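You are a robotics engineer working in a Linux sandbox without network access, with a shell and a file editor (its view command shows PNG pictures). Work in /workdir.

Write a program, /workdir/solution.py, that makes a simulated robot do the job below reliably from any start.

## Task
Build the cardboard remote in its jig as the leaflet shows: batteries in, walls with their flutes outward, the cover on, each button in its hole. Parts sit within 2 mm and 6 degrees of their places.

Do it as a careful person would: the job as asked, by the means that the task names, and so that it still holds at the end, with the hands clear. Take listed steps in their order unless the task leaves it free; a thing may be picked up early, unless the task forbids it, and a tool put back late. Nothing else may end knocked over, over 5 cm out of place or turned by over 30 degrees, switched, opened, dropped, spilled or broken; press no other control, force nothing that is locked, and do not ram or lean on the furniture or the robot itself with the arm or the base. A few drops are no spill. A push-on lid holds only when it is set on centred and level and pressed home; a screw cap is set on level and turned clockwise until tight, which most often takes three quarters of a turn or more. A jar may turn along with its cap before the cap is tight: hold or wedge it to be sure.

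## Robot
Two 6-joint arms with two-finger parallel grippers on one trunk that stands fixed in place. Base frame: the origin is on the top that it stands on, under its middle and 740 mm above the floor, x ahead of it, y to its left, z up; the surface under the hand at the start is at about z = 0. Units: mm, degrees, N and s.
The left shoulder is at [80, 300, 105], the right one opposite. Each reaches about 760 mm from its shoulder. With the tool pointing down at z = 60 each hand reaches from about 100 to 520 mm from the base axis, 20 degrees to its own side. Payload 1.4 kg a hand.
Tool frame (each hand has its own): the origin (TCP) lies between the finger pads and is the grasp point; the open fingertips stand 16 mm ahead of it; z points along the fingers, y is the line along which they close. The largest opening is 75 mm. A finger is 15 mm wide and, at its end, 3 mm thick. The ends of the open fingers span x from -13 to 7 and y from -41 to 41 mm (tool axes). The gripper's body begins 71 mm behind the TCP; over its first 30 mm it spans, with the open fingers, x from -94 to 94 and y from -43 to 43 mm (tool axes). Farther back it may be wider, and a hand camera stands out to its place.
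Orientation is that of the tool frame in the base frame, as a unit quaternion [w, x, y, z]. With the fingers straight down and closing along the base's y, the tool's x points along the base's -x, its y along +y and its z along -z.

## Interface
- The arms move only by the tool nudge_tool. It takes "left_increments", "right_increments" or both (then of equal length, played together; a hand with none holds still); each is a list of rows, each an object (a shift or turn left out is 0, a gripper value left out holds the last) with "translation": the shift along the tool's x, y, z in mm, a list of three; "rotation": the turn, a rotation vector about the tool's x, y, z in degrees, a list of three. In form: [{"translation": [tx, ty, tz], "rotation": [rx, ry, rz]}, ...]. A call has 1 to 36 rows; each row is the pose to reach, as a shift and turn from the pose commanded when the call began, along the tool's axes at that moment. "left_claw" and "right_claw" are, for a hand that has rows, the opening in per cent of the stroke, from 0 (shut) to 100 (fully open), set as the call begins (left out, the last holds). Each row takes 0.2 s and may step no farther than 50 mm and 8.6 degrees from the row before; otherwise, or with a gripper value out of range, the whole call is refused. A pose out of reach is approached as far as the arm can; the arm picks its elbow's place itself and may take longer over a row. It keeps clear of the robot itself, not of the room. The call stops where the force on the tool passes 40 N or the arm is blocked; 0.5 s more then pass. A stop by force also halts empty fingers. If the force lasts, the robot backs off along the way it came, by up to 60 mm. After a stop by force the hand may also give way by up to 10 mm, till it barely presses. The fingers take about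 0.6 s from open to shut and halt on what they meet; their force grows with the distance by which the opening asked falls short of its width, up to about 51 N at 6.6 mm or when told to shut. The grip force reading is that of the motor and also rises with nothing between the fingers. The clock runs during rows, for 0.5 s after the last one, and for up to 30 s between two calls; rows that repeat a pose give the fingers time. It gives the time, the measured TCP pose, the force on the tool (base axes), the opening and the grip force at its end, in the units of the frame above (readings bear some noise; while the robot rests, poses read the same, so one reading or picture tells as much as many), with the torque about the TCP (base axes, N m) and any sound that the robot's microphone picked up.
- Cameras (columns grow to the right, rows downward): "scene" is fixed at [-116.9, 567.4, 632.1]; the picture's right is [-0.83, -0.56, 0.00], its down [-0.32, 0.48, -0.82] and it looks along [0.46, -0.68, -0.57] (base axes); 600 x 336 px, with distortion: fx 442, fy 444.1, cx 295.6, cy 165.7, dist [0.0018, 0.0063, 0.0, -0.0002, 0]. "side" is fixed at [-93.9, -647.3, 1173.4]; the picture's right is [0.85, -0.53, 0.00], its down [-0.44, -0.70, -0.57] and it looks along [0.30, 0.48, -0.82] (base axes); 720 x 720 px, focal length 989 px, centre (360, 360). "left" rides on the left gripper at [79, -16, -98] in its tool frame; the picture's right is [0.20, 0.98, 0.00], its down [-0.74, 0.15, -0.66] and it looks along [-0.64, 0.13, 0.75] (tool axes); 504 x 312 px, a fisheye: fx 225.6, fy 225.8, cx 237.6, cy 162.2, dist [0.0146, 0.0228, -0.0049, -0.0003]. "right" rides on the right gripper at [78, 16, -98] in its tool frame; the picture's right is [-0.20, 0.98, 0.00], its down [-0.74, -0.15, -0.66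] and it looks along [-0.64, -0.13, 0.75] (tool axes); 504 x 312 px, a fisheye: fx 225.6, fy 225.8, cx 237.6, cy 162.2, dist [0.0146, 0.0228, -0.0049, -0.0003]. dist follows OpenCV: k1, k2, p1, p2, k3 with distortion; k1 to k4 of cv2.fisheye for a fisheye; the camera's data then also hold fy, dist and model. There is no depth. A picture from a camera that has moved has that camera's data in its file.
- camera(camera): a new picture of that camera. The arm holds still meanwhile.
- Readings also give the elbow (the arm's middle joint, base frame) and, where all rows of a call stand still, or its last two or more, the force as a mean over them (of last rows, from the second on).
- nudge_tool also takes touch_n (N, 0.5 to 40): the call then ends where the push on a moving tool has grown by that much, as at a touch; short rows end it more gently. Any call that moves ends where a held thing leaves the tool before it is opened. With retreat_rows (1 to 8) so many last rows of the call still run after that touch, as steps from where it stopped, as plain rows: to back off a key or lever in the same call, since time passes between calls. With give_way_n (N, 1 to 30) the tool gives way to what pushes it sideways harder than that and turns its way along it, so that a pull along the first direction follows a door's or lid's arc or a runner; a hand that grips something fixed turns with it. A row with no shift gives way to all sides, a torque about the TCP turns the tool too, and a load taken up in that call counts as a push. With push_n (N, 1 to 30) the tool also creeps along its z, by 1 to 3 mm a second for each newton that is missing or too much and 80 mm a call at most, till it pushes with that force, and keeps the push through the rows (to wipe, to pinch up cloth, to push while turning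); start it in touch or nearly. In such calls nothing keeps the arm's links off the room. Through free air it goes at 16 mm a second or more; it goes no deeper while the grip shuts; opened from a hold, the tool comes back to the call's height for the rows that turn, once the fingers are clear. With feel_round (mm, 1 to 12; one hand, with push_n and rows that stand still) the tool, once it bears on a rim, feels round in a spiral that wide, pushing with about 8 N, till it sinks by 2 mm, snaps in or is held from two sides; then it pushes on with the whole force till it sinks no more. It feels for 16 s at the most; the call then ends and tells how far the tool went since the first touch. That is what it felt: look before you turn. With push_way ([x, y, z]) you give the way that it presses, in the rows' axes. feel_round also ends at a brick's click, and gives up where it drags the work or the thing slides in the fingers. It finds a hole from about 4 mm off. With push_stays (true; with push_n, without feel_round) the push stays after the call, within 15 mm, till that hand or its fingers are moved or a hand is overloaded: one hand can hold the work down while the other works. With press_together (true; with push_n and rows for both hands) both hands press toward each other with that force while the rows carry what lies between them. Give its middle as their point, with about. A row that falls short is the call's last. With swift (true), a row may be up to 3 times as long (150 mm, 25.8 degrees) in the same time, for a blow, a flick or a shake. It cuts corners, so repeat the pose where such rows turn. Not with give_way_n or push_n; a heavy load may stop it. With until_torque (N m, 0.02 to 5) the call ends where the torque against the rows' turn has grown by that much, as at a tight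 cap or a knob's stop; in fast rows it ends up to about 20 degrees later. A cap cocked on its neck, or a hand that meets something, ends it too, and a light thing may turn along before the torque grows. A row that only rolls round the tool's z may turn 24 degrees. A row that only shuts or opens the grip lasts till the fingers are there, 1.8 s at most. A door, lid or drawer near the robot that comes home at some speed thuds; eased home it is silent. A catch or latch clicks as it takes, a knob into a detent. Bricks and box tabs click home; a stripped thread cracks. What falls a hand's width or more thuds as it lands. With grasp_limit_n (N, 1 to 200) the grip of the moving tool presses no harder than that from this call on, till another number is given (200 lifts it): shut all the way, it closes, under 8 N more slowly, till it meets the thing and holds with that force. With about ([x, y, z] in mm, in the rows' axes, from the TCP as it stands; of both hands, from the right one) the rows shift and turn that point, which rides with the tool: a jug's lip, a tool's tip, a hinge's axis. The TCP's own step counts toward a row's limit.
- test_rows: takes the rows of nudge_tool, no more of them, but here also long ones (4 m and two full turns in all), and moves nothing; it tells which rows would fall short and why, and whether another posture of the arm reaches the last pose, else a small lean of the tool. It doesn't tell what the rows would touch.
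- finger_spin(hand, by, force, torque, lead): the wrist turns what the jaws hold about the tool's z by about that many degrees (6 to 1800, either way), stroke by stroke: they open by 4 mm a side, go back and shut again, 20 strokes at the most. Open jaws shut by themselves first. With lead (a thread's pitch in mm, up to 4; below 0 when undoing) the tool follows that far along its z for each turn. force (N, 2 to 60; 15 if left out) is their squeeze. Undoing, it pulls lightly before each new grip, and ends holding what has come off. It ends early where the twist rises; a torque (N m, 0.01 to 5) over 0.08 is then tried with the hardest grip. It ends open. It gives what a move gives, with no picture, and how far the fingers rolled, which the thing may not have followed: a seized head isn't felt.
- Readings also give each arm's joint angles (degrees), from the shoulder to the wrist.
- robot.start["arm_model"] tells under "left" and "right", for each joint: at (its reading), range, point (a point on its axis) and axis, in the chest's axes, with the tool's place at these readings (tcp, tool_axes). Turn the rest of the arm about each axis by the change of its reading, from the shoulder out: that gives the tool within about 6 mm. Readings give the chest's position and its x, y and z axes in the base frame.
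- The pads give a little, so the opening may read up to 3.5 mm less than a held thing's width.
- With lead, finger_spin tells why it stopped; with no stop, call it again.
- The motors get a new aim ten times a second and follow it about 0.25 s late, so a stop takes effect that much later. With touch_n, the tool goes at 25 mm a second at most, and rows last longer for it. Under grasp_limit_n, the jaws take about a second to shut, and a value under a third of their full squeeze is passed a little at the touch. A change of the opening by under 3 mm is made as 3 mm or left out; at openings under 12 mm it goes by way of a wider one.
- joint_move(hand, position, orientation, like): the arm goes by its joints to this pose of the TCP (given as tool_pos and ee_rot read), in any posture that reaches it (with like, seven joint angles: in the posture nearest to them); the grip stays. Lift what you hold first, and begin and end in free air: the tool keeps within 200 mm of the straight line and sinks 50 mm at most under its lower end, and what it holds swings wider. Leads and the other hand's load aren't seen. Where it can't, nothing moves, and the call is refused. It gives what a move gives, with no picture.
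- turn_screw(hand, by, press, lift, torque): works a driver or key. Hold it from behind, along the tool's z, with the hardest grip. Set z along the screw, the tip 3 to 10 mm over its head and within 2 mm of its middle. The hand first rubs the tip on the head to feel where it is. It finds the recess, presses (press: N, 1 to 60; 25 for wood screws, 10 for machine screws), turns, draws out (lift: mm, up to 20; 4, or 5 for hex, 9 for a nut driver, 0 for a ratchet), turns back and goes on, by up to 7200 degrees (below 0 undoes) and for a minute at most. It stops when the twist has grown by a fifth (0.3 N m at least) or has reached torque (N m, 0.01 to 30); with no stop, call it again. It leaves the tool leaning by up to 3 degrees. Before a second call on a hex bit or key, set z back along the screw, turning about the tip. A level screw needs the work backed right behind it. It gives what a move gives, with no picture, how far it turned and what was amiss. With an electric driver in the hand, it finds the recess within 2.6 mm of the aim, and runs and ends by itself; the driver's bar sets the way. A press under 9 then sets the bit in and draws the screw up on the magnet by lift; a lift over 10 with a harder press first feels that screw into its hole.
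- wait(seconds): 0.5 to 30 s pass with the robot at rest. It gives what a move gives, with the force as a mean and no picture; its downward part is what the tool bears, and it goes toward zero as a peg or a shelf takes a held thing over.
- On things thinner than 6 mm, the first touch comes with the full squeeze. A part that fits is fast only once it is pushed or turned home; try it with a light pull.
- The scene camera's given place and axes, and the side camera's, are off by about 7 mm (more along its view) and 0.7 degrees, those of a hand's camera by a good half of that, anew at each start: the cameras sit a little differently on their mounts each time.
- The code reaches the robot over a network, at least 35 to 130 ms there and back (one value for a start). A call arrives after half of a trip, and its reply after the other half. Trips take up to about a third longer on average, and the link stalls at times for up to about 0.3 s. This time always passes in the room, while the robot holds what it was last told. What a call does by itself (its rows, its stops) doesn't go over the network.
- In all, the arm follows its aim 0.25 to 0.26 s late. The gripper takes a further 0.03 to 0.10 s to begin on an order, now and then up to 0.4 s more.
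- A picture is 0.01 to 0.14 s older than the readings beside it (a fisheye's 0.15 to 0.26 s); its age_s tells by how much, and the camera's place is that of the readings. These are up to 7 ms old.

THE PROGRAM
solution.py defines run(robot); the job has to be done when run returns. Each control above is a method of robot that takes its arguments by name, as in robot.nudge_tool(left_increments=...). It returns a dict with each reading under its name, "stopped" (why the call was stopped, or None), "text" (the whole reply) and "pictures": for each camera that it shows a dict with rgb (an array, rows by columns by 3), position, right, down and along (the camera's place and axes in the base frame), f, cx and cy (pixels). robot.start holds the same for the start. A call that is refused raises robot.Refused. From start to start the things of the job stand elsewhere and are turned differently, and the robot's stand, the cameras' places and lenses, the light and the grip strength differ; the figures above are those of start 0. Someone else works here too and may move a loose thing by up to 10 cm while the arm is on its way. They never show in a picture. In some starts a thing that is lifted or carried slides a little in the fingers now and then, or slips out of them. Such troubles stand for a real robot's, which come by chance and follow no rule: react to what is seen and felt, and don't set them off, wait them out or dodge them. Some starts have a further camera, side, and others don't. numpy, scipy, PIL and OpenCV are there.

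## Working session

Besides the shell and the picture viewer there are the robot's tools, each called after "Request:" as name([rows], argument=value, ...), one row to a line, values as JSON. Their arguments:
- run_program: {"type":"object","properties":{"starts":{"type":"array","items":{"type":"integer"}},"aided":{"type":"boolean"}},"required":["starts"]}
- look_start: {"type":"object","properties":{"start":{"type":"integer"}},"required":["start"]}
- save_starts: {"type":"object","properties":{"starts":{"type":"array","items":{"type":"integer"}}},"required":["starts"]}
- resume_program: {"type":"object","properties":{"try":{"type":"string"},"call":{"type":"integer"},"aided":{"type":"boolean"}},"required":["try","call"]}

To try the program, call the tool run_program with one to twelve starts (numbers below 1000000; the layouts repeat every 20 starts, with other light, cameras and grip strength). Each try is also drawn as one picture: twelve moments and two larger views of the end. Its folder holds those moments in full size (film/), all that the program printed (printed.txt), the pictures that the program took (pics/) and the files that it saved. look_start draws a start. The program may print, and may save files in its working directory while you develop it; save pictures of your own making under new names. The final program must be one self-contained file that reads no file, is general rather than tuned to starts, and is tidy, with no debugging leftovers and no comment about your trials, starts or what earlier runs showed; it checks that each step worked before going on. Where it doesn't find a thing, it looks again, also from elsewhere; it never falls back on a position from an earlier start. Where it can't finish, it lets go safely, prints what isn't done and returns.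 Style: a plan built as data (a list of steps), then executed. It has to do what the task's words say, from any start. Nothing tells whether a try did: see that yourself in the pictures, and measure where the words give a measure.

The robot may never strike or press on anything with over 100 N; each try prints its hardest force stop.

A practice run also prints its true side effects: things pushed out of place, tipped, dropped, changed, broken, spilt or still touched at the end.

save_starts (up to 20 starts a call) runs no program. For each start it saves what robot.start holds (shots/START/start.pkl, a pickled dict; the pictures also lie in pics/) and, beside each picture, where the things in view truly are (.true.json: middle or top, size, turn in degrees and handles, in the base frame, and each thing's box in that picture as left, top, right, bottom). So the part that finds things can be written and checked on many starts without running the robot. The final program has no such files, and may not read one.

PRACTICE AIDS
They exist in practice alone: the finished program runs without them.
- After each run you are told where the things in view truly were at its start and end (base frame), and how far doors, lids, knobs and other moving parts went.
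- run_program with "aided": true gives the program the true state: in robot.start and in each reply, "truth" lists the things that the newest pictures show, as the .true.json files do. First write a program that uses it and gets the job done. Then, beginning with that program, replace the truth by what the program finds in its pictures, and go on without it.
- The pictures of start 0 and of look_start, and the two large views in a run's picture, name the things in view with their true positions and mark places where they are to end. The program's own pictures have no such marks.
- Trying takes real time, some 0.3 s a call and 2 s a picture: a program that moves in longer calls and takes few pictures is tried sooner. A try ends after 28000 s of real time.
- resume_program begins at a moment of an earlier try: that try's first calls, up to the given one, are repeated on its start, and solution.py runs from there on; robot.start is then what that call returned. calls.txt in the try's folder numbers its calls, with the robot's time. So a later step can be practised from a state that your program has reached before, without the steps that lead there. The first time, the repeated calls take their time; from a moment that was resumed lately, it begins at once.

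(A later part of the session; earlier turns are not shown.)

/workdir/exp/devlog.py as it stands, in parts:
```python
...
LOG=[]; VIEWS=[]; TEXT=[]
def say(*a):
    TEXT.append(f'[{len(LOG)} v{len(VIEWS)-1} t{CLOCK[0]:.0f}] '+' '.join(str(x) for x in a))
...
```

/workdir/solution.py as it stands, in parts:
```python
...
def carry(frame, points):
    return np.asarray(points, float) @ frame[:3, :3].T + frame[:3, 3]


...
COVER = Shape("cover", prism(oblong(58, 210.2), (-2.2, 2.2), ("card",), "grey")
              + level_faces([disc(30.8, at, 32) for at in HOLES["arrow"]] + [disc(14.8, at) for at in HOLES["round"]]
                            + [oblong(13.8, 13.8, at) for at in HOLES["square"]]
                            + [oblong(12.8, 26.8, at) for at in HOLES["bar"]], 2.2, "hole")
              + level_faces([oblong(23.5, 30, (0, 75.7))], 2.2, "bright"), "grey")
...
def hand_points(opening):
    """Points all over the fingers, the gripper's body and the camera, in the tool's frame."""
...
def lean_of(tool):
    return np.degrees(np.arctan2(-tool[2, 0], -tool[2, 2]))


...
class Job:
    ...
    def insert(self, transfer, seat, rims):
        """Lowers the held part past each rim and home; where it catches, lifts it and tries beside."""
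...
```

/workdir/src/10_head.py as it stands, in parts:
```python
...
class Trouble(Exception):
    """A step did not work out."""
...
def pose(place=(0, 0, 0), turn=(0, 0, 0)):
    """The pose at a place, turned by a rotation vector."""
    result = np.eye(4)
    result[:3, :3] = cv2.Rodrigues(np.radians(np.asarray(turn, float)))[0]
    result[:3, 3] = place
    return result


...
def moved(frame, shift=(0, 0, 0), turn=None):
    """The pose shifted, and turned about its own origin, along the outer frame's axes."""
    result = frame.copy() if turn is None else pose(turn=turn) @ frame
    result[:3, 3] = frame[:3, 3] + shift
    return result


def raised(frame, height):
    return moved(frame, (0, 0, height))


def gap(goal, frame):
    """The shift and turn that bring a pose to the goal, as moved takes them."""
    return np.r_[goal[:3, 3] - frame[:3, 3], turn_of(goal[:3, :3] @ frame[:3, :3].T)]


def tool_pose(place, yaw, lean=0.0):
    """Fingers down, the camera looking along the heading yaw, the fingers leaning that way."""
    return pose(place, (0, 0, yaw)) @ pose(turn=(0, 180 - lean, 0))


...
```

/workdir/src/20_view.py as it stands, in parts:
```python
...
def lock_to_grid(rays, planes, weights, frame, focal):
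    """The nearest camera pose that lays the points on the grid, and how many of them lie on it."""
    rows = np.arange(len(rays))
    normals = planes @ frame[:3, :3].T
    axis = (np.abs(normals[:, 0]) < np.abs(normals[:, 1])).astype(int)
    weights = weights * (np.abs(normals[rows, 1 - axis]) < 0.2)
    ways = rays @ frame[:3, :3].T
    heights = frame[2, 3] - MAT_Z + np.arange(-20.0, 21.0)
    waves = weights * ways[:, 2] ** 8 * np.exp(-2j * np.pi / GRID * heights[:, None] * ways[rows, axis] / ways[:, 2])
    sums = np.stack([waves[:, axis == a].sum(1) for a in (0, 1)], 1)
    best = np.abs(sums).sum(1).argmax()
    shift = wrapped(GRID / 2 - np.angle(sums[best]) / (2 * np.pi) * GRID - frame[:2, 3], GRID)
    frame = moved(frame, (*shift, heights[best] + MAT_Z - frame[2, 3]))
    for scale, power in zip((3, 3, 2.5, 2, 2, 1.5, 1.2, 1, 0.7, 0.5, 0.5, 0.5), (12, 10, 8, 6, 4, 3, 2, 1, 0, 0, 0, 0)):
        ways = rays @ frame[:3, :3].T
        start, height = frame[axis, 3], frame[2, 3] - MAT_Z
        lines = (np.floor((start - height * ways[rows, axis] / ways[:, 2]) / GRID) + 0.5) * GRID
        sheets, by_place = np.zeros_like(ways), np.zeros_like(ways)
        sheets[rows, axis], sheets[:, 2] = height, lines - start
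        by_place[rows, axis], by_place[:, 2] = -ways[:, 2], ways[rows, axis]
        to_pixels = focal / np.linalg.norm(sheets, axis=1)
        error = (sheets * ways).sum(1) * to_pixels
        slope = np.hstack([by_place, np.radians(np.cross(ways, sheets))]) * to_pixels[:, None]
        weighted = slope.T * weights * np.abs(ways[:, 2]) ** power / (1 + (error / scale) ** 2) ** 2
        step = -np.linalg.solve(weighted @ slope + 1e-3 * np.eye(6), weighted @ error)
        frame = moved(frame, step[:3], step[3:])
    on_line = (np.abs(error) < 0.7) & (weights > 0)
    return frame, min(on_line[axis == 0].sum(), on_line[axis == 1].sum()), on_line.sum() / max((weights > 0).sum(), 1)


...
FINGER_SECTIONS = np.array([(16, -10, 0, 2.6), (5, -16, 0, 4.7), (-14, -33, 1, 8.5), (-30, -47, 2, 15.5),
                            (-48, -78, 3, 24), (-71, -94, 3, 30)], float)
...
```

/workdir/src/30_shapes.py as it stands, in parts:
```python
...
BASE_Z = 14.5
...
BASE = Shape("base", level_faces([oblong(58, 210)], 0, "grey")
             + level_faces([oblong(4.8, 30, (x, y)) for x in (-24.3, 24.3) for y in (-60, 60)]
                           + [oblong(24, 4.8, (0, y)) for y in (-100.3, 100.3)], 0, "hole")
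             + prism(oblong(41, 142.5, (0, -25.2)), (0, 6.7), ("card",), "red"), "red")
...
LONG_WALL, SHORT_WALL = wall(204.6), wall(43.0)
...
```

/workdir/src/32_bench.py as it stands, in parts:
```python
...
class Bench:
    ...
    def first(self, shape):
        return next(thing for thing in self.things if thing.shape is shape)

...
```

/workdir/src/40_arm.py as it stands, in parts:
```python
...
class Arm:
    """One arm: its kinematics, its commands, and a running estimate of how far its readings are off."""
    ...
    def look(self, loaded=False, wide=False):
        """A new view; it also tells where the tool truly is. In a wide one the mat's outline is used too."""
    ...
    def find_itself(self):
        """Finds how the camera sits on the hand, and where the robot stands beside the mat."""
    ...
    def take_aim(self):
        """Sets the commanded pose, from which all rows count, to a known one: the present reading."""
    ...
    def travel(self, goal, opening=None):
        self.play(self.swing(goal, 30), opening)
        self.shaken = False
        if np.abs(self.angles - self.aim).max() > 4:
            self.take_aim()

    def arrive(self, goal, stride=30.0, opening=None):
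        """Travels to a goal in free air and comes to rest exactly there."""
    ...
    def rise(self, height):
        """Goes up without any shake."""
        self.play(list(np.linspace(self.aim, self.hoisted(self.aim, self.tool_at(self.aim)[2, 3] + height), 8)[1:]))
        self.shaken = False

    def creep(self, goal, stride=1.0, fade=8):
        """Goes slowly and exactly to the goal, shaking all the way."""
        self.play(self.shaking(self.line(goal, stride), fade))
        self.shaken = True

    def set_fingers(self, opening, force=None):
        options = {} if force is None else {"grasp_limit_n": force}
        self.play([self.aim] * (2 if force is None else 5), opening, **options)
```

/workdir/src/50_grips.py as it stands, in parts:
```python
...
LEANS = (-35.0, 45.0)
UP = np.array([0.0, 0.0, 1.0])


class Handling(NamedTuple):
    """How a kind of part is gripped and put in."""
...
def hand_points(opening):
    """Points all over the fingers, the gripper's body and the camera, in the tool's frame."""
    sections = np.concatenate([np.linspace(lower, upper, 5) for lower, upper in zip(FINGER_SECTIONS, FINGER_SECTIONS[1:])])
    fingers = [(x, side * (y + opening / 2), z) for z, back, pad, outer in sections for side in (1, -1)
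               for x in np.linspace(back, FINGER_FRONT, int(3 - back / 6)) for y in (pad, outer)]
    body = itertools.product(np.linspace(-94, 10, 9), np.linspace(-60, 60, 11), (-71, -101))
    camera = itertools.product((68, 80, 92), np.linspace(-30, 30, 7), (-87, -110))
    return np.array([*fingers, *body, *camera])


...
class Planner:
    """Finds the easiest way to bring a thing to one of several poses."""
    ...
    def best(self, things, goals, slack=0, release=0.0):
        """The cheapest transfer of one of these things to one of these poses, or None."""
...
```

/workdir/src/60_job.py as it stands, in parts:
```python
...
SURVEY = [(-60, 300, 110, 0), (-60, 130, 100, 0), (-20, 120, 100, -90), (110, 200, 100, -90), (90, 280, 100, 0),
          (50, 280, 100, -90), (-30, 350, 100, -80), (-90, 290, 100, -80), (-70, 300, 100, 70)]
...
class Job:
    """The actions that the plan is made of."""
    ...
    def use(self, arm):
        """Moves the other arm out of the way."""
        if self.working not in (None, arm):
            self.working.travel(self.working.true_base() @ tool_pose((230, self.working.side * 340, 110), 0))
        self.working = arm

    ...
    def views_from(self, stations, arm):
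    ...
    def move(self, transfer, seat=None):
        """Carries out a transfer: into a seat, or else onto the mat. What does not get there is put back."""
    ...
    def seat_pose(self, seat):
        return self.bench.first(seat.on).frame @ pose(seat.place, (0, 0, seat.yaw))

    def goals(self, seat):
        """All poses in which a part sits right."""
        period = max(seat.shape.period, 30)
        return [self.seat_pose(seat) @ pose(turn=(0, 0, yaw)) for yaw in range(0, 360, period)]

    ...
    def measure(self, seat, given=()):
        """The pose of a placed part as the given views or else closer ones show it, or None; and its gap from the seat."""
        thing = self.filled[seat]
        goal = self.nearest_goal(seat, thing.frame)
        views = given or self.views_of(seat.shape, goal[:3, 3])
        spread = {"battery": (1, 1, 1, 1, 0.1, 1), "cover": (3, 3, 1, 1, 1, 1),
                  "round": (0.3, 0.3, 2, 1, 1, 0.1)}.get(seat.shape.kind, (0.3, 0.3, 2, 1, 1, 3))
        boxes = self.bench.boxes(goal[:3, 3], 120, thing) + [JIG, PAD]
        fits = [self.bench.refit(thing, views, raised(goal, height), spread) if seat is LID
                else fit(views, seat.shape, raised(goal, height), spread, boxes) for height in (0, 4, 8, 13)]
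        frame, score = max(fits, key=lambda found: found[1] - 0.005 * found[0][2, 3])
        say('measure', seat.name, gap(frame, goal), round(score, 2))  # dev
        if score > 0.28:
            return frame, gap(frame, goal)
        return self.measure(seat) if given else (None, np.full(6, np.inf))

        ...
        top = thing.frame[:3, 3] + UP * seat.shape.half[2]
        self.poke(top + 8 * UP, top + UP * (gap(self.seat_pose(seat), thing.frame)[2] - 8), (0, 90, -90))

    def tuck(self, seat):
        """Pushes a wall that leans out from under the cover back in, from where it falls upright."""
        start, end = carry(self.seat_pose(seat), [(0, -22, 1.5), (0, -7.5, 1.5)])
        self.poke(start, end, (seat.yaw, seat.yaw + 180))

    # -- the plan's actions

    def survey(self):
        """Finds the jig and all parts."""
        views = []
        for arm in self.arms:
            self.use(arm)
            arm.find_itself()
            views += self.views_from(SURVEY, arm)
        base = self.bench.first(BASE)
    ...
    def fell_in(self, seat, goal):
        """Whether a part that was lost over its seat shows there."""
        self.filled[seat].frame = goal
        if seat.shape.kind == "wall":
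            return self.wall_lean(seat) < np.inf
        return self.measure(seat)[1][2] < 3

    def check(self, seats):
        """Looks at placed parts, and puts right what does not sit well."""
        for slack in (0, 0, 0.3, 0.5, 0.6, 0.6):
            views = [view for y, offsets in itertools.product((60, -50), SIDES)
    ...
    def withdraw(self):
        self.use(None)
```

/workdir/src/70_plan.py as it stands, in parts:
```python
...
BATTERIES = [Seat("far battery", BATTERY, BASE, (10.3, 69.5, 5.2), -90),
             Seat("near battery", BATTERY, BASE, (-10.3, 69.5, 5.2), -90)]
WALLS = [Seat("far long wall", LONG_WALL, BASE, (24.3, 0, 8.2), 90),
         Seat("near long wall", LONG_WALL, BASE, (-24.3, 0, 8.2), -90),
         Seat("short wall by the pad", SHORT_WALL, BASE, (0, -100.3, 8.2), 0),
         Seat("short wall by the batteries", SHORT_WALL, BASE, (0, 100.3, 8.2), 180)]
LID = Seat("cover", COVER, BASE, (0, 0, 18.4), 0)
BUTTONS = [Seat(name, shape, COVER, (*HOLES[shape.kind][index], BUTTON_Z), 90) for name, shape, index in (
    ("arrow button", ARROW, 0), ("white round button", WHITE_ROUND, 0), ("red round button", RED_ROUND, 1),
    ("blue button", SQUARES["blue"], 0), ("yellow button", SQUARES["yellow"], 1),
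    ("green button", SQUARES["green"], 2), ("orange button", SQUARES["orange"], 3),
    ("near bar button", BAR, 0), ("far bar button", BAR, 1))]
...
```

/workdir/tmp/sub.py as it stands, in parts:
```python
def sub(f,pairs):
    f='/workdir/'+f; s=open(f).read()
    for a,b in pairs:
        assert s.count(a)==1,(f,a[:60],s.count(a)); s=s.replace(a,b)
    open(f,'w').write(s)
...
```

View /workdir/tmp/a.png

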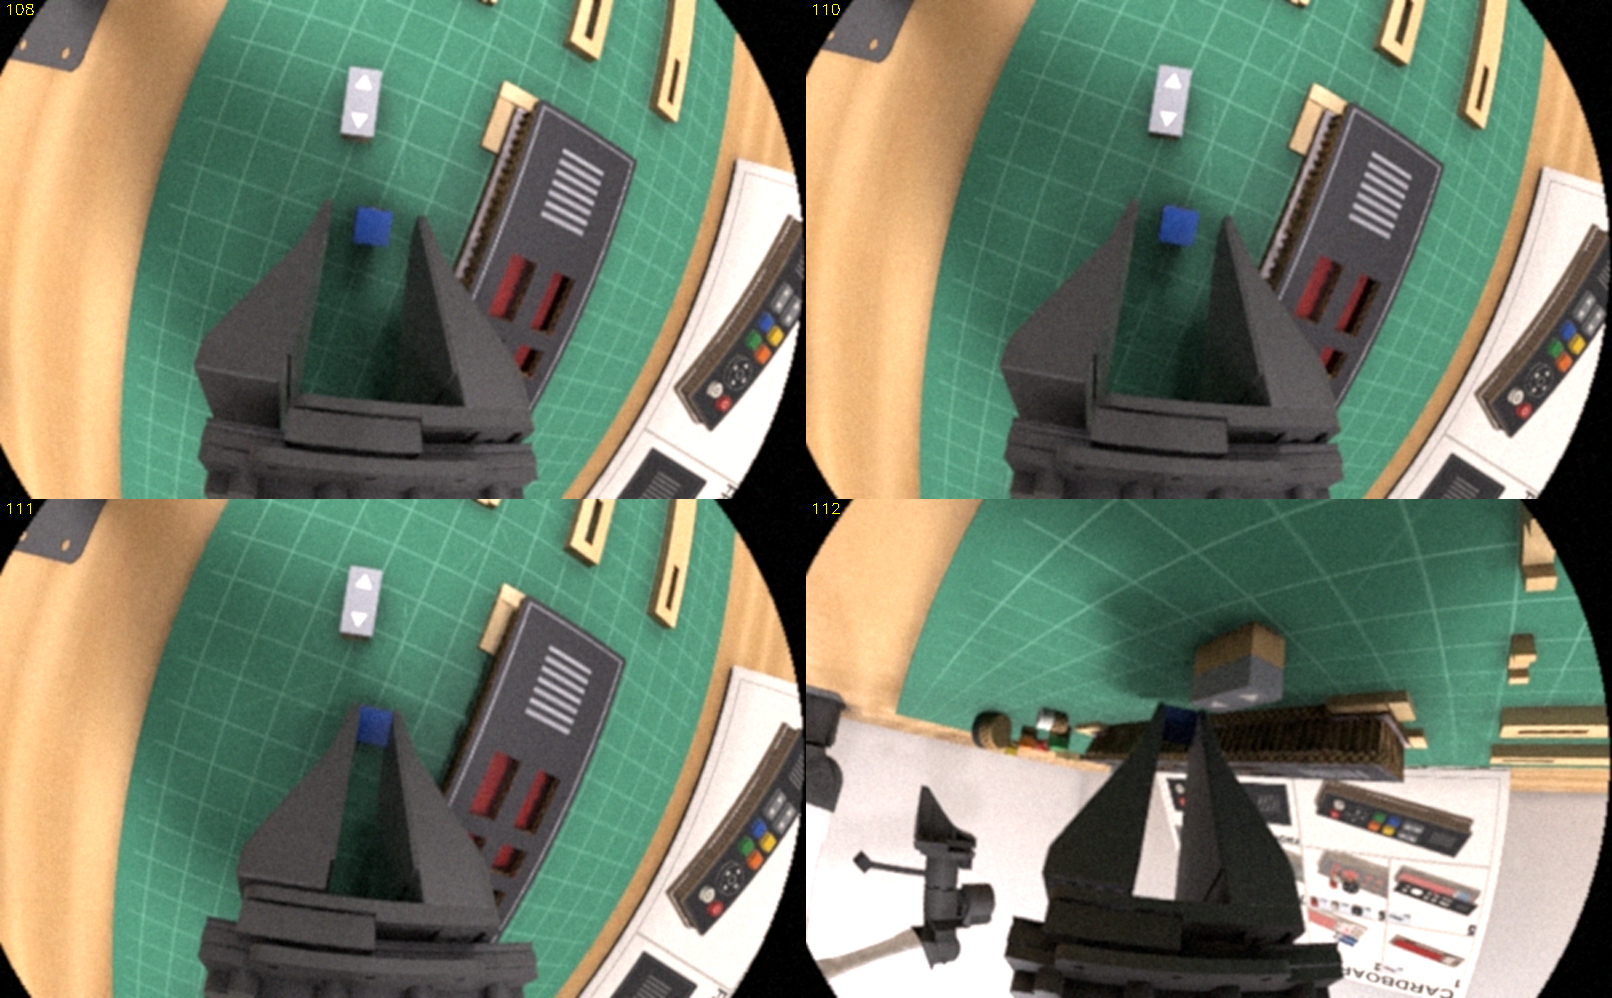

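```bash
cd /workdir && sed -n 160,195p src/20_view.py; cat tmp/t43.py | head -30; cat > tmp/t60.py <<'E'
import sys; sys.path.insert(0,'/workdir'); sys.path.insert(0,'/workdir/tmp')
import pickle,glob,numpy as np
from solution import *
V=[v for f in sorted(glob.glob('/workdir/runs/020_start227/views*.pkl')) for v in pickle.load(open(f,'rb'))]
for i in (108,109,110,111):
    T=V[i]['tool']; P=carry(T,hand_points(V[i]['width']))
    d=(np.abs(P-(0,0,32.9))-COVER.half).max(1); k=d.argmin()
    print(i,T[:3,3],lean_of(T),d[k],P[k],hand_points(V[i]['width'])[k],COVER.half)
E
python tmp/t60.py
```

```text
# ---------------------------------------------------------------- the hand as its camera sees it

MOUNTS = {"left": pose((78.7, -16.2, -97.85), (-34.335, -27.958, 74.71)),
          "right": pose((78.7, 16.2, -97.85), (-29.505, -36.24, 96.81))}

# A finger's outline in the tool's frame, y counted from its pad: the back edge, the tip, the outer front edge.
FINGER_OUTLINE = np.array([
    (-47.0, 2.09, -30.0), (-35.3, 1.3, -17.0), (-22.4, 0.34, -3.0), (-13.72, 0.06, 7.0), (-4.8, 0.0, 16.07),
    (5.31, 0.05, 16.03), (6.07, 2.48, 16.0), (5.95, 4.64, 5.0), (5.67, 6.69, -6.13), (6.12, 8.37, -13.81),
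    (5.84, 14.66, -28.0), (5.96, 20.49, -42.17)])
# Its sections: z, the back edge's x, the pad's y and the outer face's y.
FINGER_SECTIONS = np.array([(16, -10, 0, 2.6), (5, -16, 0, 4.7), (-14, -33, 1, 8.5), (-30, -47, 2, 15.5),
                            (-48, -78, 3, 24), (-71, -94, 3, 30)], float)
FINGER_FRONT = 6.0


def finger_points(width, step):
    """Points along both fingers' outlines, the outlines' directions there, and each point's side."""
    points, ways, sides = [], [], []
    for side in (1, -1):
        corners = (FINGER_OUTLINE + (0, width / 2, 0)) * (1, side, 1)
        for start, end in zip(corners[:-1], corners[1:]):
            count = max(2, int(np.linalg.norm(end - start) / step))
            points += [start + (end - start) * (k + 0.5) / count for k in range(count)]
            ways += [unit(end - start)] * count
            sides += [side] * count
    return np.array(points), np.array(ways), np.array(sides)


def edge_normals(view, points, ways):
    pixels = view.project(points)
    return pixels, unit(view.project(points + 0.1 * ways) - pixels)[..., ::-1] * (1, -1)


from dv import *
import re
class J0(Job):
    def __init__(s):
        s.bench=Bench([Thing(sh) for sh in [BASE]+[x.shape for x in BATTERIES+WALLS+[LID]+BUTTONS]]); s.filled={}
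        b=s.bench.first(BASE); b.frame=pose((0,0,BASE_Z)); b.seated=True
        for x in BATTERIES+WALLS+[LID]+BUTTONS:
            t=next(t for t in s.bench.things if t.shape is x.shape and not t.seated); t.frame=s.seat_pose(x); t.seated=True; s.filled[x]=t
if __name__=='__main__':
  out=[]
  def say(*a): out.append(a)
  import dv; dv.say=say
  for R in sorted(glob.glob('/workdir/runs/018*')):
    V=views(R.split('/')[-1]); S=open(R+'/say.txt').read().split('\n')
    idx=lambda key:int(re.match(r'\[\d+ v(\d+)',next(l for l in S if key in l)).group(1))
    for key in('measure cover','measure white'):
        j=J0(); i=idx(key); W=[V[k] for k in range(i-3,i+1)]
        for x in BUTTONS: j.filled[x].seated=key=='measure white'
        j.sits_well(LID,W,0); out.clear()
        for x in BUTTONS: j.measure(x,W)
        print(R[-3:],key[8:],np.array([o[3] for o in out]),np.array([o[2][2] for o in out]).round(1))
108 [-70.84  26.45  37.31] -29.927854924321977 3.088147088507209 [-31.76 -17.77  38.19] [-43.5   30.25 -26.  ] [ 29.  105.1   2.2]
109 [-70.23  25.73  37.04] -29.764656902322383 2.983963039513699 [-30.23 -17.65  38.08] [-43.5   30.25 -26.  ] [ 29.  105.1   2.2]
110 [-70.56  26.22  36.85] -29.699809616634358 2.9830688501123275 [-30.43 -17.04  38.08] [-43.5   30.25 -26.  ] [ 29.  105.1   2.2]
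111 [-69.84  26.96  37.64] -29.999882688081264 5.343192631192646 [-33.11 -31.37  40.44] [-54.75  23.93 -34.5 ] [ 29.  105.1   2.2]
```

```bash
cd /workdir; sed -n '444,500p' runs/020_start227/say.txt | grep -v 'REPLY test_rows\|measure .* button' | cut -c1-170; python - <<'E'
import pickle,numpy as np
L=pickle.load(open('runs/020_start227/log.pkl','rb'))
J=np.array([339,145,0])
for i in list(range(883,890))+list(range(904,924)):
    n,k,r=L[i]
    if n!='nudge_tool': continue
    c=[(np.array(t['centre'])-J,t['tilt']) for t in r.get('truth') or [] if 'cover' in t['name'] or 'long' in t['name']]
    print(i+1,list(k.values()),(np.array(r['left_tool_pos'])-J).round(1),r.get('left_gripper_width'),[(a[0],b) for a,b in c])
E
grep -n "COVER\b" src/30_shapes.py | head
```

```text
[883 v291 t1943] PRINT The far long wall does not sit well; putting it right.
[883 v291 t1943] MEND far long wall True
[897 v296 t1979] measure cover [-4.06 -0.65  0.11  0.12  1.21  0.37] 0.74
[899 v297 t1983] lean far long wall 3.25 0.61 000000000112356766653100000000000000 [ 18. -72. 182.]
[901 v298 t1985] lean near long wall 8.25 0.07 000000000000000000000000000000000000 [-18. -67. 179.]
[903 v299 t1988] lean short wall by the pad 4.5 0.08 000000000000000000000000000000000000 [-30. -94. 181.]
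[905 v300 t1991] lean short wall by the batteries 3.25 0.08 000000000000000000000000000000000000 [-32.  94. 179.]
[905 v300 t1991] PRINT The cover does not sit well; putting it right.
[905 v300 t1991] MEND cover True
[905 v300 t1991] ==== cover left 24 from [-4.1 -0.6 33. ] yaw 0 tilt 1 to [-0.1  0.  32.9] yaw 0 tilt 0 lean 0 yaw -90
[907 v301 t2001] follow [-0.07  0.05  0.03  0.02  0.15 -0.11] 0.73 True
[909 v302 t2006] follow [ 0.01  0.04  0.04 -0.08  0.23  0.01] 0.75 True
[909 v302 t2006] at [-0.56  0.66 -0.13  0.06 -0.11 -0.11]
[910 v302 t2013] SHUT AGAIN 62.1
[914 v303 t2023] shut 62.1 58.000000000000036 [ 0.15  0.26  0.71 -0.12 -0.12 -0.25]
[914 v303 t2023] PRINT The cover: the fingers did not get it.
[914 v303 t2023] TROUBLE the fingers did not get it
[925 v307 t2042] measure cover [-6.08 -0.76 -0.    0.18 -0.79  0.17] 0.75
[927 v308 t2046] lean far long wall 1.5 0.58 000000112466666643100000000000000000 [ 17. -71. 182.]
[929 v309 t2048] lean near long wall 9.75 0.06 000000000000000000000000000000000000 [-18. -68. 177.]
[931 v310 t2050] lean short wall by the pad 4.75 0.07 000000000000000000000000000000000000 [-29. -94. 180.]
[933 v311 t2053] lean short wall by the batteries 3.25 0.08 000000000000000000000000000000000000 [-31.  92. 181.]
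[933 v311 t2053] PRINT The cover does not sit well; putting it right.
[933 v311 t2053] MEND cover True
[941 v315 t2069] measure cover [-6.08 -0.75 -0.01  0.17 -0.96  0.19] 0.75
[943 v316 t2073] lean far long wall 1.25 0.55 000000112466666642100000000000000000 [ 18. -72. 181.]
[945 v317 t2075] lean near long wall 9.75 0.07 000000000000000000000000000000000000 [-18. -68. 179.]
[947 v318 t2077] lean short wall by the pad 4.5 0.08 000000000000000000000000000000000000 [-28. -95. 179.]
[949 v319 t2080] lean short wall by the batteries 3.0 0.09 000000000000000000000000000000000000 [-30.  93. 181.]
884 [31, 0.0] [45.6 -6.5 56.9] 0.0 [(np.float64(27.0), 24), (np.float64(-25.0), 0), (np.float64(0.0), 0)]
886 [8] [44.8 -7.  42.3] 0.0 [(np.float64(27.0), 24), (np.float64(-25.0), 0), (np.float64(0.0), 0)]
887 [21] [31.4 -7.  39.7] 0.0 [(np.float64(25.0), 8), (np.float64(-26.0), 15), (np.float64(-4.0), 1)]
888 [7] [45.2 -7.7 41. ] 0.0 [(np.float64(25.0), 8), (np.float64(-26.0), 15), (np.float64(-4.0), 1)]
889 [7] [48.1 -9.6 58.4] 0.0 [(np.float64(25.0), 8), (np.float64(-26.0), 15), (np.float64(-4.0), 1)]
890 [20, 0.0] [ 13.7 134.4  81.9] 0.0 [(np.float64(25.0), 8), (np.float64(-26.0), 15), (np.float64(-4.0), 1)]
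906 [30, 100.0] [-5.  -6.  66.9] 75.0 [(np.float64(25.0), 8), (np.float64(-26.0), 15), (np.float64(-4.0), 1)]
908 [20] [-5.9 -6.9 43.5] 75.0 [(np.float64(25.0), 8), (np.float64(-26.0), 15), (np.float64(-4.0), 1)]
910 [5, 14, 0.0] [-5.4 -7.3 43.9] 62.1 [(np.float64(24.0), 3), (np.float64(-27.0), 21), (np.float64(-6.0), 0)]
911 [2, 87.2] [-5.4 -7.4 43.9] 65.1 [(np.float64(24.0), 3), (np.float64(-27.0), 21), (np.float64(-6.0), 1)]
912 [10] [-5.5 -7.  44.4] 65.1 [(np.float64(24.0), 3), (np.float64(-27.0), 21), (np.float64(-6.0), 1)]
913 [5, 14, 0.0] [-5.4 -7.4 44.5] 62.1 [(np.float64(24.0), 4), (np.float64(-27.0), 21), (np.float64(-6.0), 0)]
915 [2, 87.2] [-5.4 -7.4 44.5] 64.9 [(np.float64(24.0), 4), (np.float64(-27.0), 21), (np.float64(-6.0), 1)]
916 [2, 94.8] [-5.3 -7.4 44.5] 71.1 [(np.float64(24.0), 4), (np.float64(-27.0), 21), (np.float64(-6.0), 1)]
917 [7] [-1.9 -9.4 64.4] 71.1 [(np.float64(24.0), 4), (np.float64(-27.0), 21), (np.float64(-6.0), 1)]
918 [20, 0.0] [ 10.2 134.4  80.2] 0.0 [(np.float64(24.0), 4), (np.float64(-27.0), 21), (np.float64(-6.0), 1)]
920 [11, 0.0] [74.5 81.1 80.6] 0.0 [(np.float64(24.0), 4), (np.float64(-27.0), 21), (np.float64(-6.0), 1)]
922 [11, 0.0] [13.7 23.5 83.4] 0.0 [(np.float64(24.0), 4), (np.float64(-27.0), 21), (np.float64(-6.0), 1)]
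924 [11, 0.0] [ 74.4 -32.8  83.5] 0.0 [(np.float64(24.0), 4), (np.float64(-27.0), 21), (np.float64(-6.0), 1)]
109:COVER = Shape("cover", prism(oblong(58, 210.2), (-2.2, 2.2), ("card",), "grey")
128:    top = COVER.half[2]
131:    return Shape("cover", COVER.faces + heads, "grey")
```

```bash
cd /workdir && cat tmp/sub.py && python - <<'E'
import sys; sys.path.insert(0,'tmp')
from sub import *
sub('src/50_grips.py',[('''    """Points all over the fingers, the gripper's body and the camera, in the tool's frame."""
    sections = np.concatenate([np.linspace(lower, upper, 5) for lower, upper in zip(FINGER_SECTIONS, FINGER_SECTIONS[1:])])
''','''    """Points all over the fingers, the gripper's body and the camera, in the tool's frame."""
    padded = FINGER_SECTIONS + FINGER_MARGINS
    sections = np.concatenate([np.linspace(lower, upper, 5) for lower, upper in zip(padded, padded[1:])])
'''),
('''UP = np.array([0.0, 0.0, 1.0])
''','''UP = np.array([0.0, 0.0, 1.0])
# Room kept behind and outside each of the fingers' sections.
FINGER_MARGINS = np.array([(0, -back, 0, outer) for back, outer in ((0, 0), (6, 0), (11, 4), (14, 4), (4, 4), (0, 2))])
''')])
sub('src/20_view.py',[("to_pixels = focal / np.linalg.norm(sheets, axis=1)","to_pixels = focal / np.maximum(np.linalg.norm(sheets, axis=1), 1.0)")])
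sub('src/60_job.py',[('''        """Pushes a wall that leans out from under the cover back in, from where it falls upright."""
''','''        """Pushes a short wall that leans out from under the cover back in, from where it falls upright."""
'''),
('''    # -- the plan's actions
''','''    def recentre(self, gather):
        """Sets the cover down anew. To gather, the fingers first push it and the long walls under it toward the middle."""
        cover, goal = self.filled[LID], self.seat_pose(LID)
        off = np.zeros(3) if cover.frame is None else gap(cover.frame, goal)[:3] * (1, 1, 0)
        cover.frame = moved(goal, off * (0, 1, 0))
        transfer = Planner(self.arms, self.bench).best([cover], [goal])
        if transfer is None:
            raise Trouble("no hand gets to it")
        _, _, arm, width, take, _ = transfer
        if gather or abs(off[0]) > 2.2:
            beside = moved(take, (off[0] - np.clip(off[0], -5, 5), 0, -2))
            self.use(arm)
            arm.arrive(raised(beside, 24), opening=75)
            arm.look()
            arm.creep(beside, 2, 4)
            arm.creep(raised(take, -2), 1, 8)
            for room in (13, 9, 5, 1.5, 17):
                arm.set_fingers(width + room)
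            arm.rise(22)
        self.move(transfer, LID)

    # -- the plan's actions
'''),
('''            if seat.shape.kind == "wall":
                (self.tuck if self.bench.first(COVER).seated else self.straighten)(seat)
            elif thing.seated and seat is LID:
                thing.frame = self.seat_pose(seat) if thing.frame is None else thing.frame
                for transfer in filter(None, [Planner(self.arms, self.bench).best([thing], self.goals(seat))]):
                    self.move(transfer, seat)
''','''            if covered and seat.shape in (COVER, LONG_WALL):
                self.recentre(gather=seat is not LID)
            elif seat.shape.kind == "wall":
                (self.tuck if covered else self.straighten)(seat)
'''),
('''        thing = self.filled[seat]
        say('MEND\'''','''        thing, covered = self.filled[seat], self.bench.first(COVER).seated
        say('MEND\''''),
])
E
cat > exp/e8.py <<'E'

def assembled(robot):
    job=Job(robot,[s.shape for s in BATTERIES+WALLS+[LID]+BUTTONS])
    for arm in job.arms: arm.take_aim()
    for arm in job.arms: job.use(arm); arm.find_itself(); job.views_from(SURVEY[1:3],arm)
    b=job.bench.first(BASE); b.frame=pose((0,0,BASE_Z)); b.seated=True
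    for s in BATTERIES+WALLS+[LID]+BUTTONS:
        t=next(t for t in job.bench.things if t.shape is s.shape and not t.seated); t.frame=job.seat_pose(s); t.seated=True; job.filled[s]=t
    return job
def _run(robot):
    for h,s in(('left',1),('right',-1)):
        a=Arm(robot,h); a.take_aim(); a.travel(tool_pose((300,s*300,130),0),75); robot.start=dict(robot.start,**{k:v for k,v in LOG[-1][2].items() if k.startswith(h)})
    job=assembled(robot); job.check([LID]+WALLS+BUTTONS); job.withdraw()
E
./build.sh exp/e8.py; cat tmp/plan.py | head -40
```

```text
def sub(f,pairs):
    f='/workdir/'+f; s=open(f).read()
    for a,b in pairs:
        assert s.count(a)==1,(f,a[:60],s.count(a)); s=s.replace(a,b)
    open(f,'w').write(s)
def between(f,a,b,new):
    f='/workdir/'+f; s=open(f).read(); i=s.index(a); j=s.index(b,i) if b else len(s)
    open(f,'w').write(s[:i]+new+s[j:])
from dv import *
import json,time
class R:
    Refused=Exception
    def test_rows(s,**k): return {'text':''}
for k in map(int,sys.argv[1:]):
    T={}
    for f in glob.glob(f'/workdir/shots/{k}/pics/*.true.json'):
        d=json.load(open(f)); d=d if isinstance(d,list) else d.get('things',d)
        for t in d: T[(t['name'],tuple(t['centre']))]=t
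    J=np.r_[np.array([t for t in T.values() if 'cover' in t['name']][0]['centre'][:2])-(65,-235),0]
    r=R(); r.start=pickle.load(open(f'/workdir/shots/{k}/start.pkl','rb')); S=BATTERIES+WALLS+[LID]+BUTTONS; job=Job(r,[s.shape for s in S])
    for a in job.arms: a.base=pose(-J); a.aim=a.sent=a.angles
    F={BASE:[pose((0,0,14.5))],COVER:[pose((65,-235,22.2))],LONG_WALL:[pose((60,235,24),(0,0,90)),pose((-5,235,24),(0,0,-90))],SHORT_WALL:[pose((-85,250,24)),pose((-85,310,24),(0,0,180))],BATTERY:[pose((x,170,16),(0,0,-90)) for x in(-65,-113)]}
    K={}
    for t in T.values():
        if 'button' in t['name']:
            p=np.array(t['centre'])-J; f=pose(p,(0,0,t['yaw']))
            if t['tilt']>5:
                if t['tilt']>60: f=pose(p)
                f=moved(f,turn=t['tilt']*np.cross(UP,(*unit(beyond_mat(p)),0)))
            K.setdefault(t['name'].split()[0],[]).append(f)
    for th in job.bench.things:
        l=F.get(th.shape) or K.get(th.shape.kind); th.frame=l.pop() if l else None
    job.bench.note_stands(); job.bench.leaflet=(-212,230); out=[]; t0=time.time()
    for s in S:
        for n in range(4):
            known=[t for t in job.bench.things if t.shape is s.shape and not t.seated and t.frame is not None]
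            if not known: out.append('?'); break
            t,d=job.choose(known,s,n>0)
            if not t: out.append(f'\n   FAIL {s.name} {brief(known[0].frame)}\n'); break
            put=t.goal@inverse(t.thing.frame)@t.take
            if d: out.append(f'{s.shape.kind[:2]}:{t.arm.hand[0]}{lean_of(t.take):.0f}/{t.cost:.0f}'); t.thing.frame=t.goal; t.thing.seated=True; break
            out.append(f'\n   relay {s.name} {t.arm.hand} {brief(t.thing.frame)} lean {lean_of(t.take):.0f} yaw {heading(-t.take[:3,0]):.0f} -> {brief(t.goal)} lean {lean_of(put):.0f}\n')
            g=t.goal; tl=tilt_of(g); g=moved(g,turn=(round(tl/90)*90-tl)*unit(np.cross(UP,g[:3,2]))); g[2,3]=8+s.shape.depth(g); t.thing.frame=g
    print(k,J[:2],round(time.time()-t0),' '.join(out))
```

```bash
cd /workdir/tmp && nproc && (for k in $(seq 0 19); do echo $k; done | xargs -P 4 -n 1 python plan.py) 2>&1 | cut -c1-260
```

```text
2
3 [339. -55.] 8 ba:l0/9 ba:l0/10 wa:l10/39 wa:l0/19 wa:l35/103 wa:l0/4 co:r0/24 ar:r0/34 ro:r0/6 ro:r0/6 sq:r0/6 sq:r0/7 sq:r0/6 sq:r0/7 ba:r0/9 ba:r0/10
0 [389. -55.] 11 ba:l0/20 ba:l0/13 wa:l20/61 wa:l10/40 wa:l45/117 wa:l0/5 co:r0/24 ar:r0/10 ro:r0/6 ro:r0/6 sq:r0/15 sq:r0/11 sq:r0/8 sq:r0/8 ba:r0/11 ba:r0/21
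2 [389.  45.] 19 ba:l0/11 ba:l0/11 wa:l0/13 wa:l0/7 wa:l20/51 wa:l0/3 co:r10/57 ar:r0/17 ro:r0/9 ro:l20/47 sq:l0/13 sq:r20/54 sq:l0/11 sq:r20/49 ba:l0/11 
   relay far bar button right [ -30. -343.   18.] yaw 10 tilt 0 lean 0 yaw 10 -> [-120. -120.   18.] yaw 0 tilt 0 lean 0
 ba:l0/15
5 [339.  -5.] 9 ba:l0/10 ba:l0/10 wa:l0/12 wa:l0/7 wa:l20/60 wa:l0/3 co:r0/23 ar:r0/11 ro:r0/6 ro:r0/12 sq:r0/8 sq:r0/9 sq:r0/9 
   relay orange button right [ 150. -288.    7.] yaw 0 tilt 90 lean 0 yaw -0 -> [-120.   -20.    14.5] yaw 90 tilt 90 lean 0
 
   relay orange button left [-120.   -20.    14.5] yaw 90 tilt 90 lean 45 yaw -90 -> [-120.   -20.    19.1] yaw 0 tilt 12 lean -33
 sq:r0/7 ba:r0/11 ba:r0/25
1 [389.  95.] 26 ba:l0/12 ba:l0/12 wa:l0/8 wa:l0/8 wa:l10/28 wa:l0/3 co:r20/79 ar:r0/27 ro:r0/12 ro:r0/20 sq:l0/6 
   relay yellow button right [ 124. -228.   18.] yaw 13 tilt 0 lean 0 yaw -77 -> [-140. -140.   18.] yaw 90 tilt 0 lean 0
 sq:l0/10 sq:r20/57 sq:l0/8 ba:l10/36 
   relay far bar button right [  -9. -240.   18.] yaw 167 tilt 0 lean 0 yaw -13 -> [-120. -180.   18.] yaw 180 tilt 0 lean 0
 ba:l0/17
7 [339. 145.] 18 ba:l0/13 ba:l0/13 wa:l0/9 wa:l0/9 wa:l0/4 wa:l0/3 co:r20/82 ar:l0/10 ro:l0/6 ro:r0/20 sq:l0/7 
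   relay yellow button right [ -15. -322.   18.] yaw -90 tilt 0 lean 0 yaw -0 -> [-100. -240.   18.] yaw -90 tilt 0 lean 0
 sq:l0/14 sq:l0/7 sq:l0/10 ba:l0/9 
   relay far bar button right [ 117. -267.   18.] yaw -64 tilt 0 lean 0 yaw 116 -> [ -60. -220.   18.] yaw -90 tilt 0 lean 0
 ba:l0/18
4 [389.  95.] 32 ba:l0/12 ba:l0/12 wa:l0/8 wa:l0/8 wa:l10/28 wa:l0/3 co:r20/79 ar:r0/27 ro:r0/18 ro:r0/23 sq:l0/7 
   relay yellow button right [ 125. -221.   18.] yaw -159 tilt 0 lean 20 yaw 21 -> [-120. -180.   18.] yaw 180 tilt 0 lean 20
 sq:l0/16 sq:l0/10 sq:l0/26 
   relay near bar button right [ -26. -330.   18.] yaw 162 tilt 0 lean 0 yaw -18 -> [-120. -180.   18.] yaw 180 tilt 0 lean 0
 ba:l0/17 
   relay far bar button right [   5. -276.   18.] yaw 92 tilt 0 lean 0 yaw 92 -> [-120. -180.   18.] yaw 90 tilt 0 lean 0
 ba:l0/19
6 [389.  45.] 21 ba:l0/11 ba:l0/11 wa:l0/13 wa:l0/7 wa:l20/51 wa:l0/3 co:r10/57 ar:r0/17 ro:r0/9 ro:r0/15 sq:l0/15 sq:r20/52 sq:l0/10 sq:r10/42 ba:r20/55 
   relay far bar button right [ -54. -236.   18.] yaw 64 tilt 0 lean 0 yaw 64 -> [-120. -120.   18.] yaw 90 tilt 0 lean 0
 ba:l0/18
9 [339.  -5.] 6 ba:l0/10 ba:l0/10 wa:l0/12 wa:l0/7 wa:l20/60 wa:l0/3 co:r0/23 ar:r0/11 ro:r0/6 ro:r0/7 sq:r0/6 sq:r0/8 sq:r0/9 sq:r0/11 ba:l0/12 ba:r0/21
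8 [389.  45.] 21 ba:l0/11 ba:l0/11 wa:l0/13 wa:l0/7 wa:l20/51 wa:l0/3 co:r10/57 
   relay arrow button right [ -56. -372.   15.] yaw 0 tilt 90 lean -35 yaw -90 -> [-120.  -160.    20.9] yaw 120 tilt 12 lean 43
 ar:r-0/17 ro:r0/9 ro:r0/21 sq:l0/8 sq:l0/19 sq:r10/33 sq:r10/42 ba:r20/58 
   relay far bar button right [  -2. -153.   18.] yaw -23 tilt 0 lean 0 yaw -23 -> [-120. -120.   18.] yaw 0 tilt 0 lean 0
 ba:l0/15
10 [339.  -5.] 8 ba:l0/10 ba:l0/10 wa:l0/12 wa:l0/7 wa:l20/60 wa:l0/3 co:r0/23 ar:r0/11 
   relay white round button right [ -27. -367.    7.] yaw 0 tilt 90 lean -35 yaw -90 -> [-140.   -60.    19.3] yaw 150 tilt 12 lean 43
 ro:r-0/7 ro:r0/11 sq:r0/8 sq:r0/9 sq:r0/10 sq:r0/8 ba:l0/10 ba:r0/21
11 [389. -55.] 11 ba:l0/20 ba:l0/13 wa:l20/61 wa:l10/40 wa:l45/117 wa:l0/5 co:r0/24 ar:r0/12 ro:r0/7 ro:r0/6 sq:r0/7 sq:r0/11 sq:r0/8 sq:r10/32 ba:r0/10 ba:r0/20
13 [339.  -5.] 6 ba:l0/10 ba:l0/10 wa:l0/12 wa:l0/7 wa:l20/60 wa:l0/3 co:r0/23 ar:r0/11 ro:r0/7 ro:r0/6 sq:r0/8 sq:r0/9 sq:r0/7 sq:r0/7 ba:l0/9 ba:r10/33
12 [339.  -5.] 7 ba:l0/10 ba:l0/10 wa:l0/12 wa:l0/7 wa:l20/60 wa:l0/3 co:r0/28 ar:r0/11 ro:r0/7 ro:r0/7 sq:r0/7 sq:r0/9 sq:r0/8 sq:r0/7 ba:r0/12 ba:r0/22
15 [339.  -5.] 6 ba:l0/10 ba:l0/10 wa:l0/12 wa:l0/7 wa:l20/60 wa:l0/3 co:r0/23 ar:r0/11 ro:r0/6 ro:r0/7 sq:r0/8 sq:r0/9 sq:r0/9 sq:r0/8 ba:r0/12 ba:r10/32
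14 [289. -55.] 10 ba:l0/9 ba:l0/9 wa:l0/19 wa:l0/8 wa:l30/89 wa:l0/4 co:r0/34 ar:r0/12 ro:r0/7 ro:r0/6 sq:r0/8 sq:r0/10 sq:r0/8 
   relay orange button right [ 149. -262.    7.] yaw 0 tilt 90 lean 20 yaw -0 -> [-100.   -20.    14.5] yaw 90 tilt 90 lean 20
 
   relay orange button left [-100.   -20.    14.5] yaw 90 tilt 90 lean 45 yaw -90 -> [-100.   -20.    19.1] yaw 0 tilt 12 lean -33
 sq:r0/7 ba:r0/9 ba:r-24/42
17 [389. -55.] 12 ba:l0/20 ba:l0/13 wa:l20/61 wa:l10/40 wa:l45/117 wa:l0/5 co:r0/24 ar:r0/11 ro:r0/8 ro:r0/9 sq:r0/15 sq:r0/10 sq:r0/8 sq:r0/8 ba:r0/12 ba:r0/21
18 [389.  95.] 13 ba:l0/12 ba:l0/12 wa:l0/8 wa:l0/8 wa:l10/28 wa:l0/3 co:r20/79 ar:r0/27 ro:l0/10 ro:r0/20 
   relay blue button right [ 144. -244.    7.] yaw 0 tilt 90 lean 30 yaw -0 -> [-140.  -200.    14.5] yaw 90 tilt 90 lean 30
 
   relay blue button right [-140.  -200.    14.5] yaw 90 tilt 90 lean -30 yaw 90 -> [-140.  -200.    19.5] yaw 90 tilt 18 lean 42
 sq:l0/18 sq:l-10/54 sq:l0/23 sq:l0/20 ba:l0/10 ba:l0/12
19 [389. 145.] 13 ba:l0/13 ba:l0/13 wa:l0/9 wa:l0/9 wa:l0/6 wa:l0/3 co:r30/101 ar:l0/30 ro:l0/11 ro:l0/9 sq:l0/15 
   relay yellow button right [ -29. -364.    7.] yaw 0 tilt 90 lean 45 yaw 90 -> [-120.  -220.    19.1] yaw 90 tilt 12 lean -33
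 sq:l-0/12 sq:l0/6 sq:l-10/55 ba:l0/8 ba:l0/9
16 [389.  95.] 21 ba:l0/12 ba:l0/12 wa:l0/8 wa:l0/8 wa:l10/28 wa:l0/3 co:r20/80 ar:r0/27 ro:r0/12 ro:r0/19 sq:l-10/44 sq:l0/16 sq:r20/57 sq:l0/16 
   relay near bar button right [ -37. -225.   18.] yaw -128 tilt 0 lean 0 yaw 52 -> [-120. -180.   18.] yaw -90 tilt 0 lean 0
 ba:l0/19 
   relay far bar button right [ 122. -257.   18.] yaw -92 tilt 0 lean 0 yaw -92 -> [-120. -180.   18.] yaw 0 tilt 0 lean 0
 ba:l0/17
```

Request:
resume_program(try="020_start227", call=882, aided=true)

```text
start 227: the program ran to its end; ended at 2499 s after 276 calls; force stops 0; side effects: none; picture: runs/021_start227/film.png
truly, at the start (base frame, mm): long wall middle [399.0, 380.0, 21.0], turned 90.0 degrees; long wall middle [334.0, 380.0, 21.0], turned -90.0 degrees; short wall middle [254.0, 395.0, 21.0], turned 0.0 degrees; short wall middle [254.0, 455.0, 21.0], turned 180.0 degrees; battery middle [274.0, 315.0, 16.0], turned -134.0 degrees; battery middle [226.0, 315.0, 16.0], turned -134.0 degrees; keypad cover middle [404.0, -90.0, 20.0], turned -90.0 degrees; round button middle [328.0, -101.0, 18.0], turned -32.0 degrees; round button middle [270.0, 58.0, 18.0], turned -31.0 degrees; arrow button middle [248.0, -7.0, 18.0], turned 58.0 degrees; square button middle [291.0, -39.0, 18.0], turned 40.0 degrees; square button middle [297.0, 14.0, 18.0], turned 82.0 degrees; square button middle [324.0, -177.0, 18.0], turned -90.0 degrees; square button middle [267.0, 177.0, 18.0], turned -168.0 degrees; bar button middle [456.0, -122.0, 18.0], turned -64.0 degrees; bar button middle [246.0, 220.0, 18.0], turned 104.0 degrees
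truly, at the end (base frame, mm): long wall middle [363.0, 145.0, 20.0], turned 90.0 degrees; long wall middle [314.0, 145.0, 20.0], turned -90.0 degrees; short wall middle [339.0, 44.0, 20.0], turned 0.0 degrees; short wall middle [339.0, 245.0, 20.0], turned -180.0 degrees; battery middle [329.0, 214.0, 20.0], turned 0.0 degrees; battery middle [349.0, 213.0, 20.0], turned 0.0 degrees; keypad cover middle [339.0, 145.0, 30.0], turned -90.0 degrees; round button middle [350.0, 65.0, 31.0], turned -112.0 degrees; round button middle [328.0, 65.0, 31.0], turned 0.0 degrees; arrow button middle [339.0, 94.0, 31.0], turned -90.0 degrees; square button middle [350.0, 125.0, 31.0], turned 90.0 degrees; square button middle [328.0, 125.0, 31.0], turned 90.0 degrees; square button middle [350.0, 146.0, 31.0], turned 0.0 degrees; square button middle [328.0, 146.0, 31.0], turned -90.0 degrees; bar button middle [350.0, 174.0, 31.0], turned -90.0 degrees; bar button middle [328.0, 174.0, 31.0], turned 90.0 degrees
The far long wall does not sit well; putting it right.
The far long wall: the fingers did not get it.
The far long wall does not sit well; putting it right.
The far long wall: the fingers did not get it.
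The cover does not sit well; putting it right.
The cover: the fingers did not get it.
The cover does not sit well; putting it right.
The cover: the fingers did not get it.
The cover does not sit well; putting it right.
The cover: the fingers did not get it.
The cover does not sit well; putting it right.
The cover: the fingers did not get it.
The cover does not sit well; putting it right.
Traceback (most recent call last):
  File "solution.py", line 1915, in run
    try: _run(robot)
         ~~~~^^^^^^^
  File "solution.py", line 1930, in _run
    job=assembled(robot); job.check([LID]+WALLS+BUTTONS); job.withdraw()
                          ~~~~~~~~~^^^^^^^^^^^^^^^^^^^^^
  File "solution.py", line 1794, in check
    raise Trouble("not sitting well: " + ", ".join(seat.name for seat in faulty))
<run_path>.Trouble: not sitting well: cover
```

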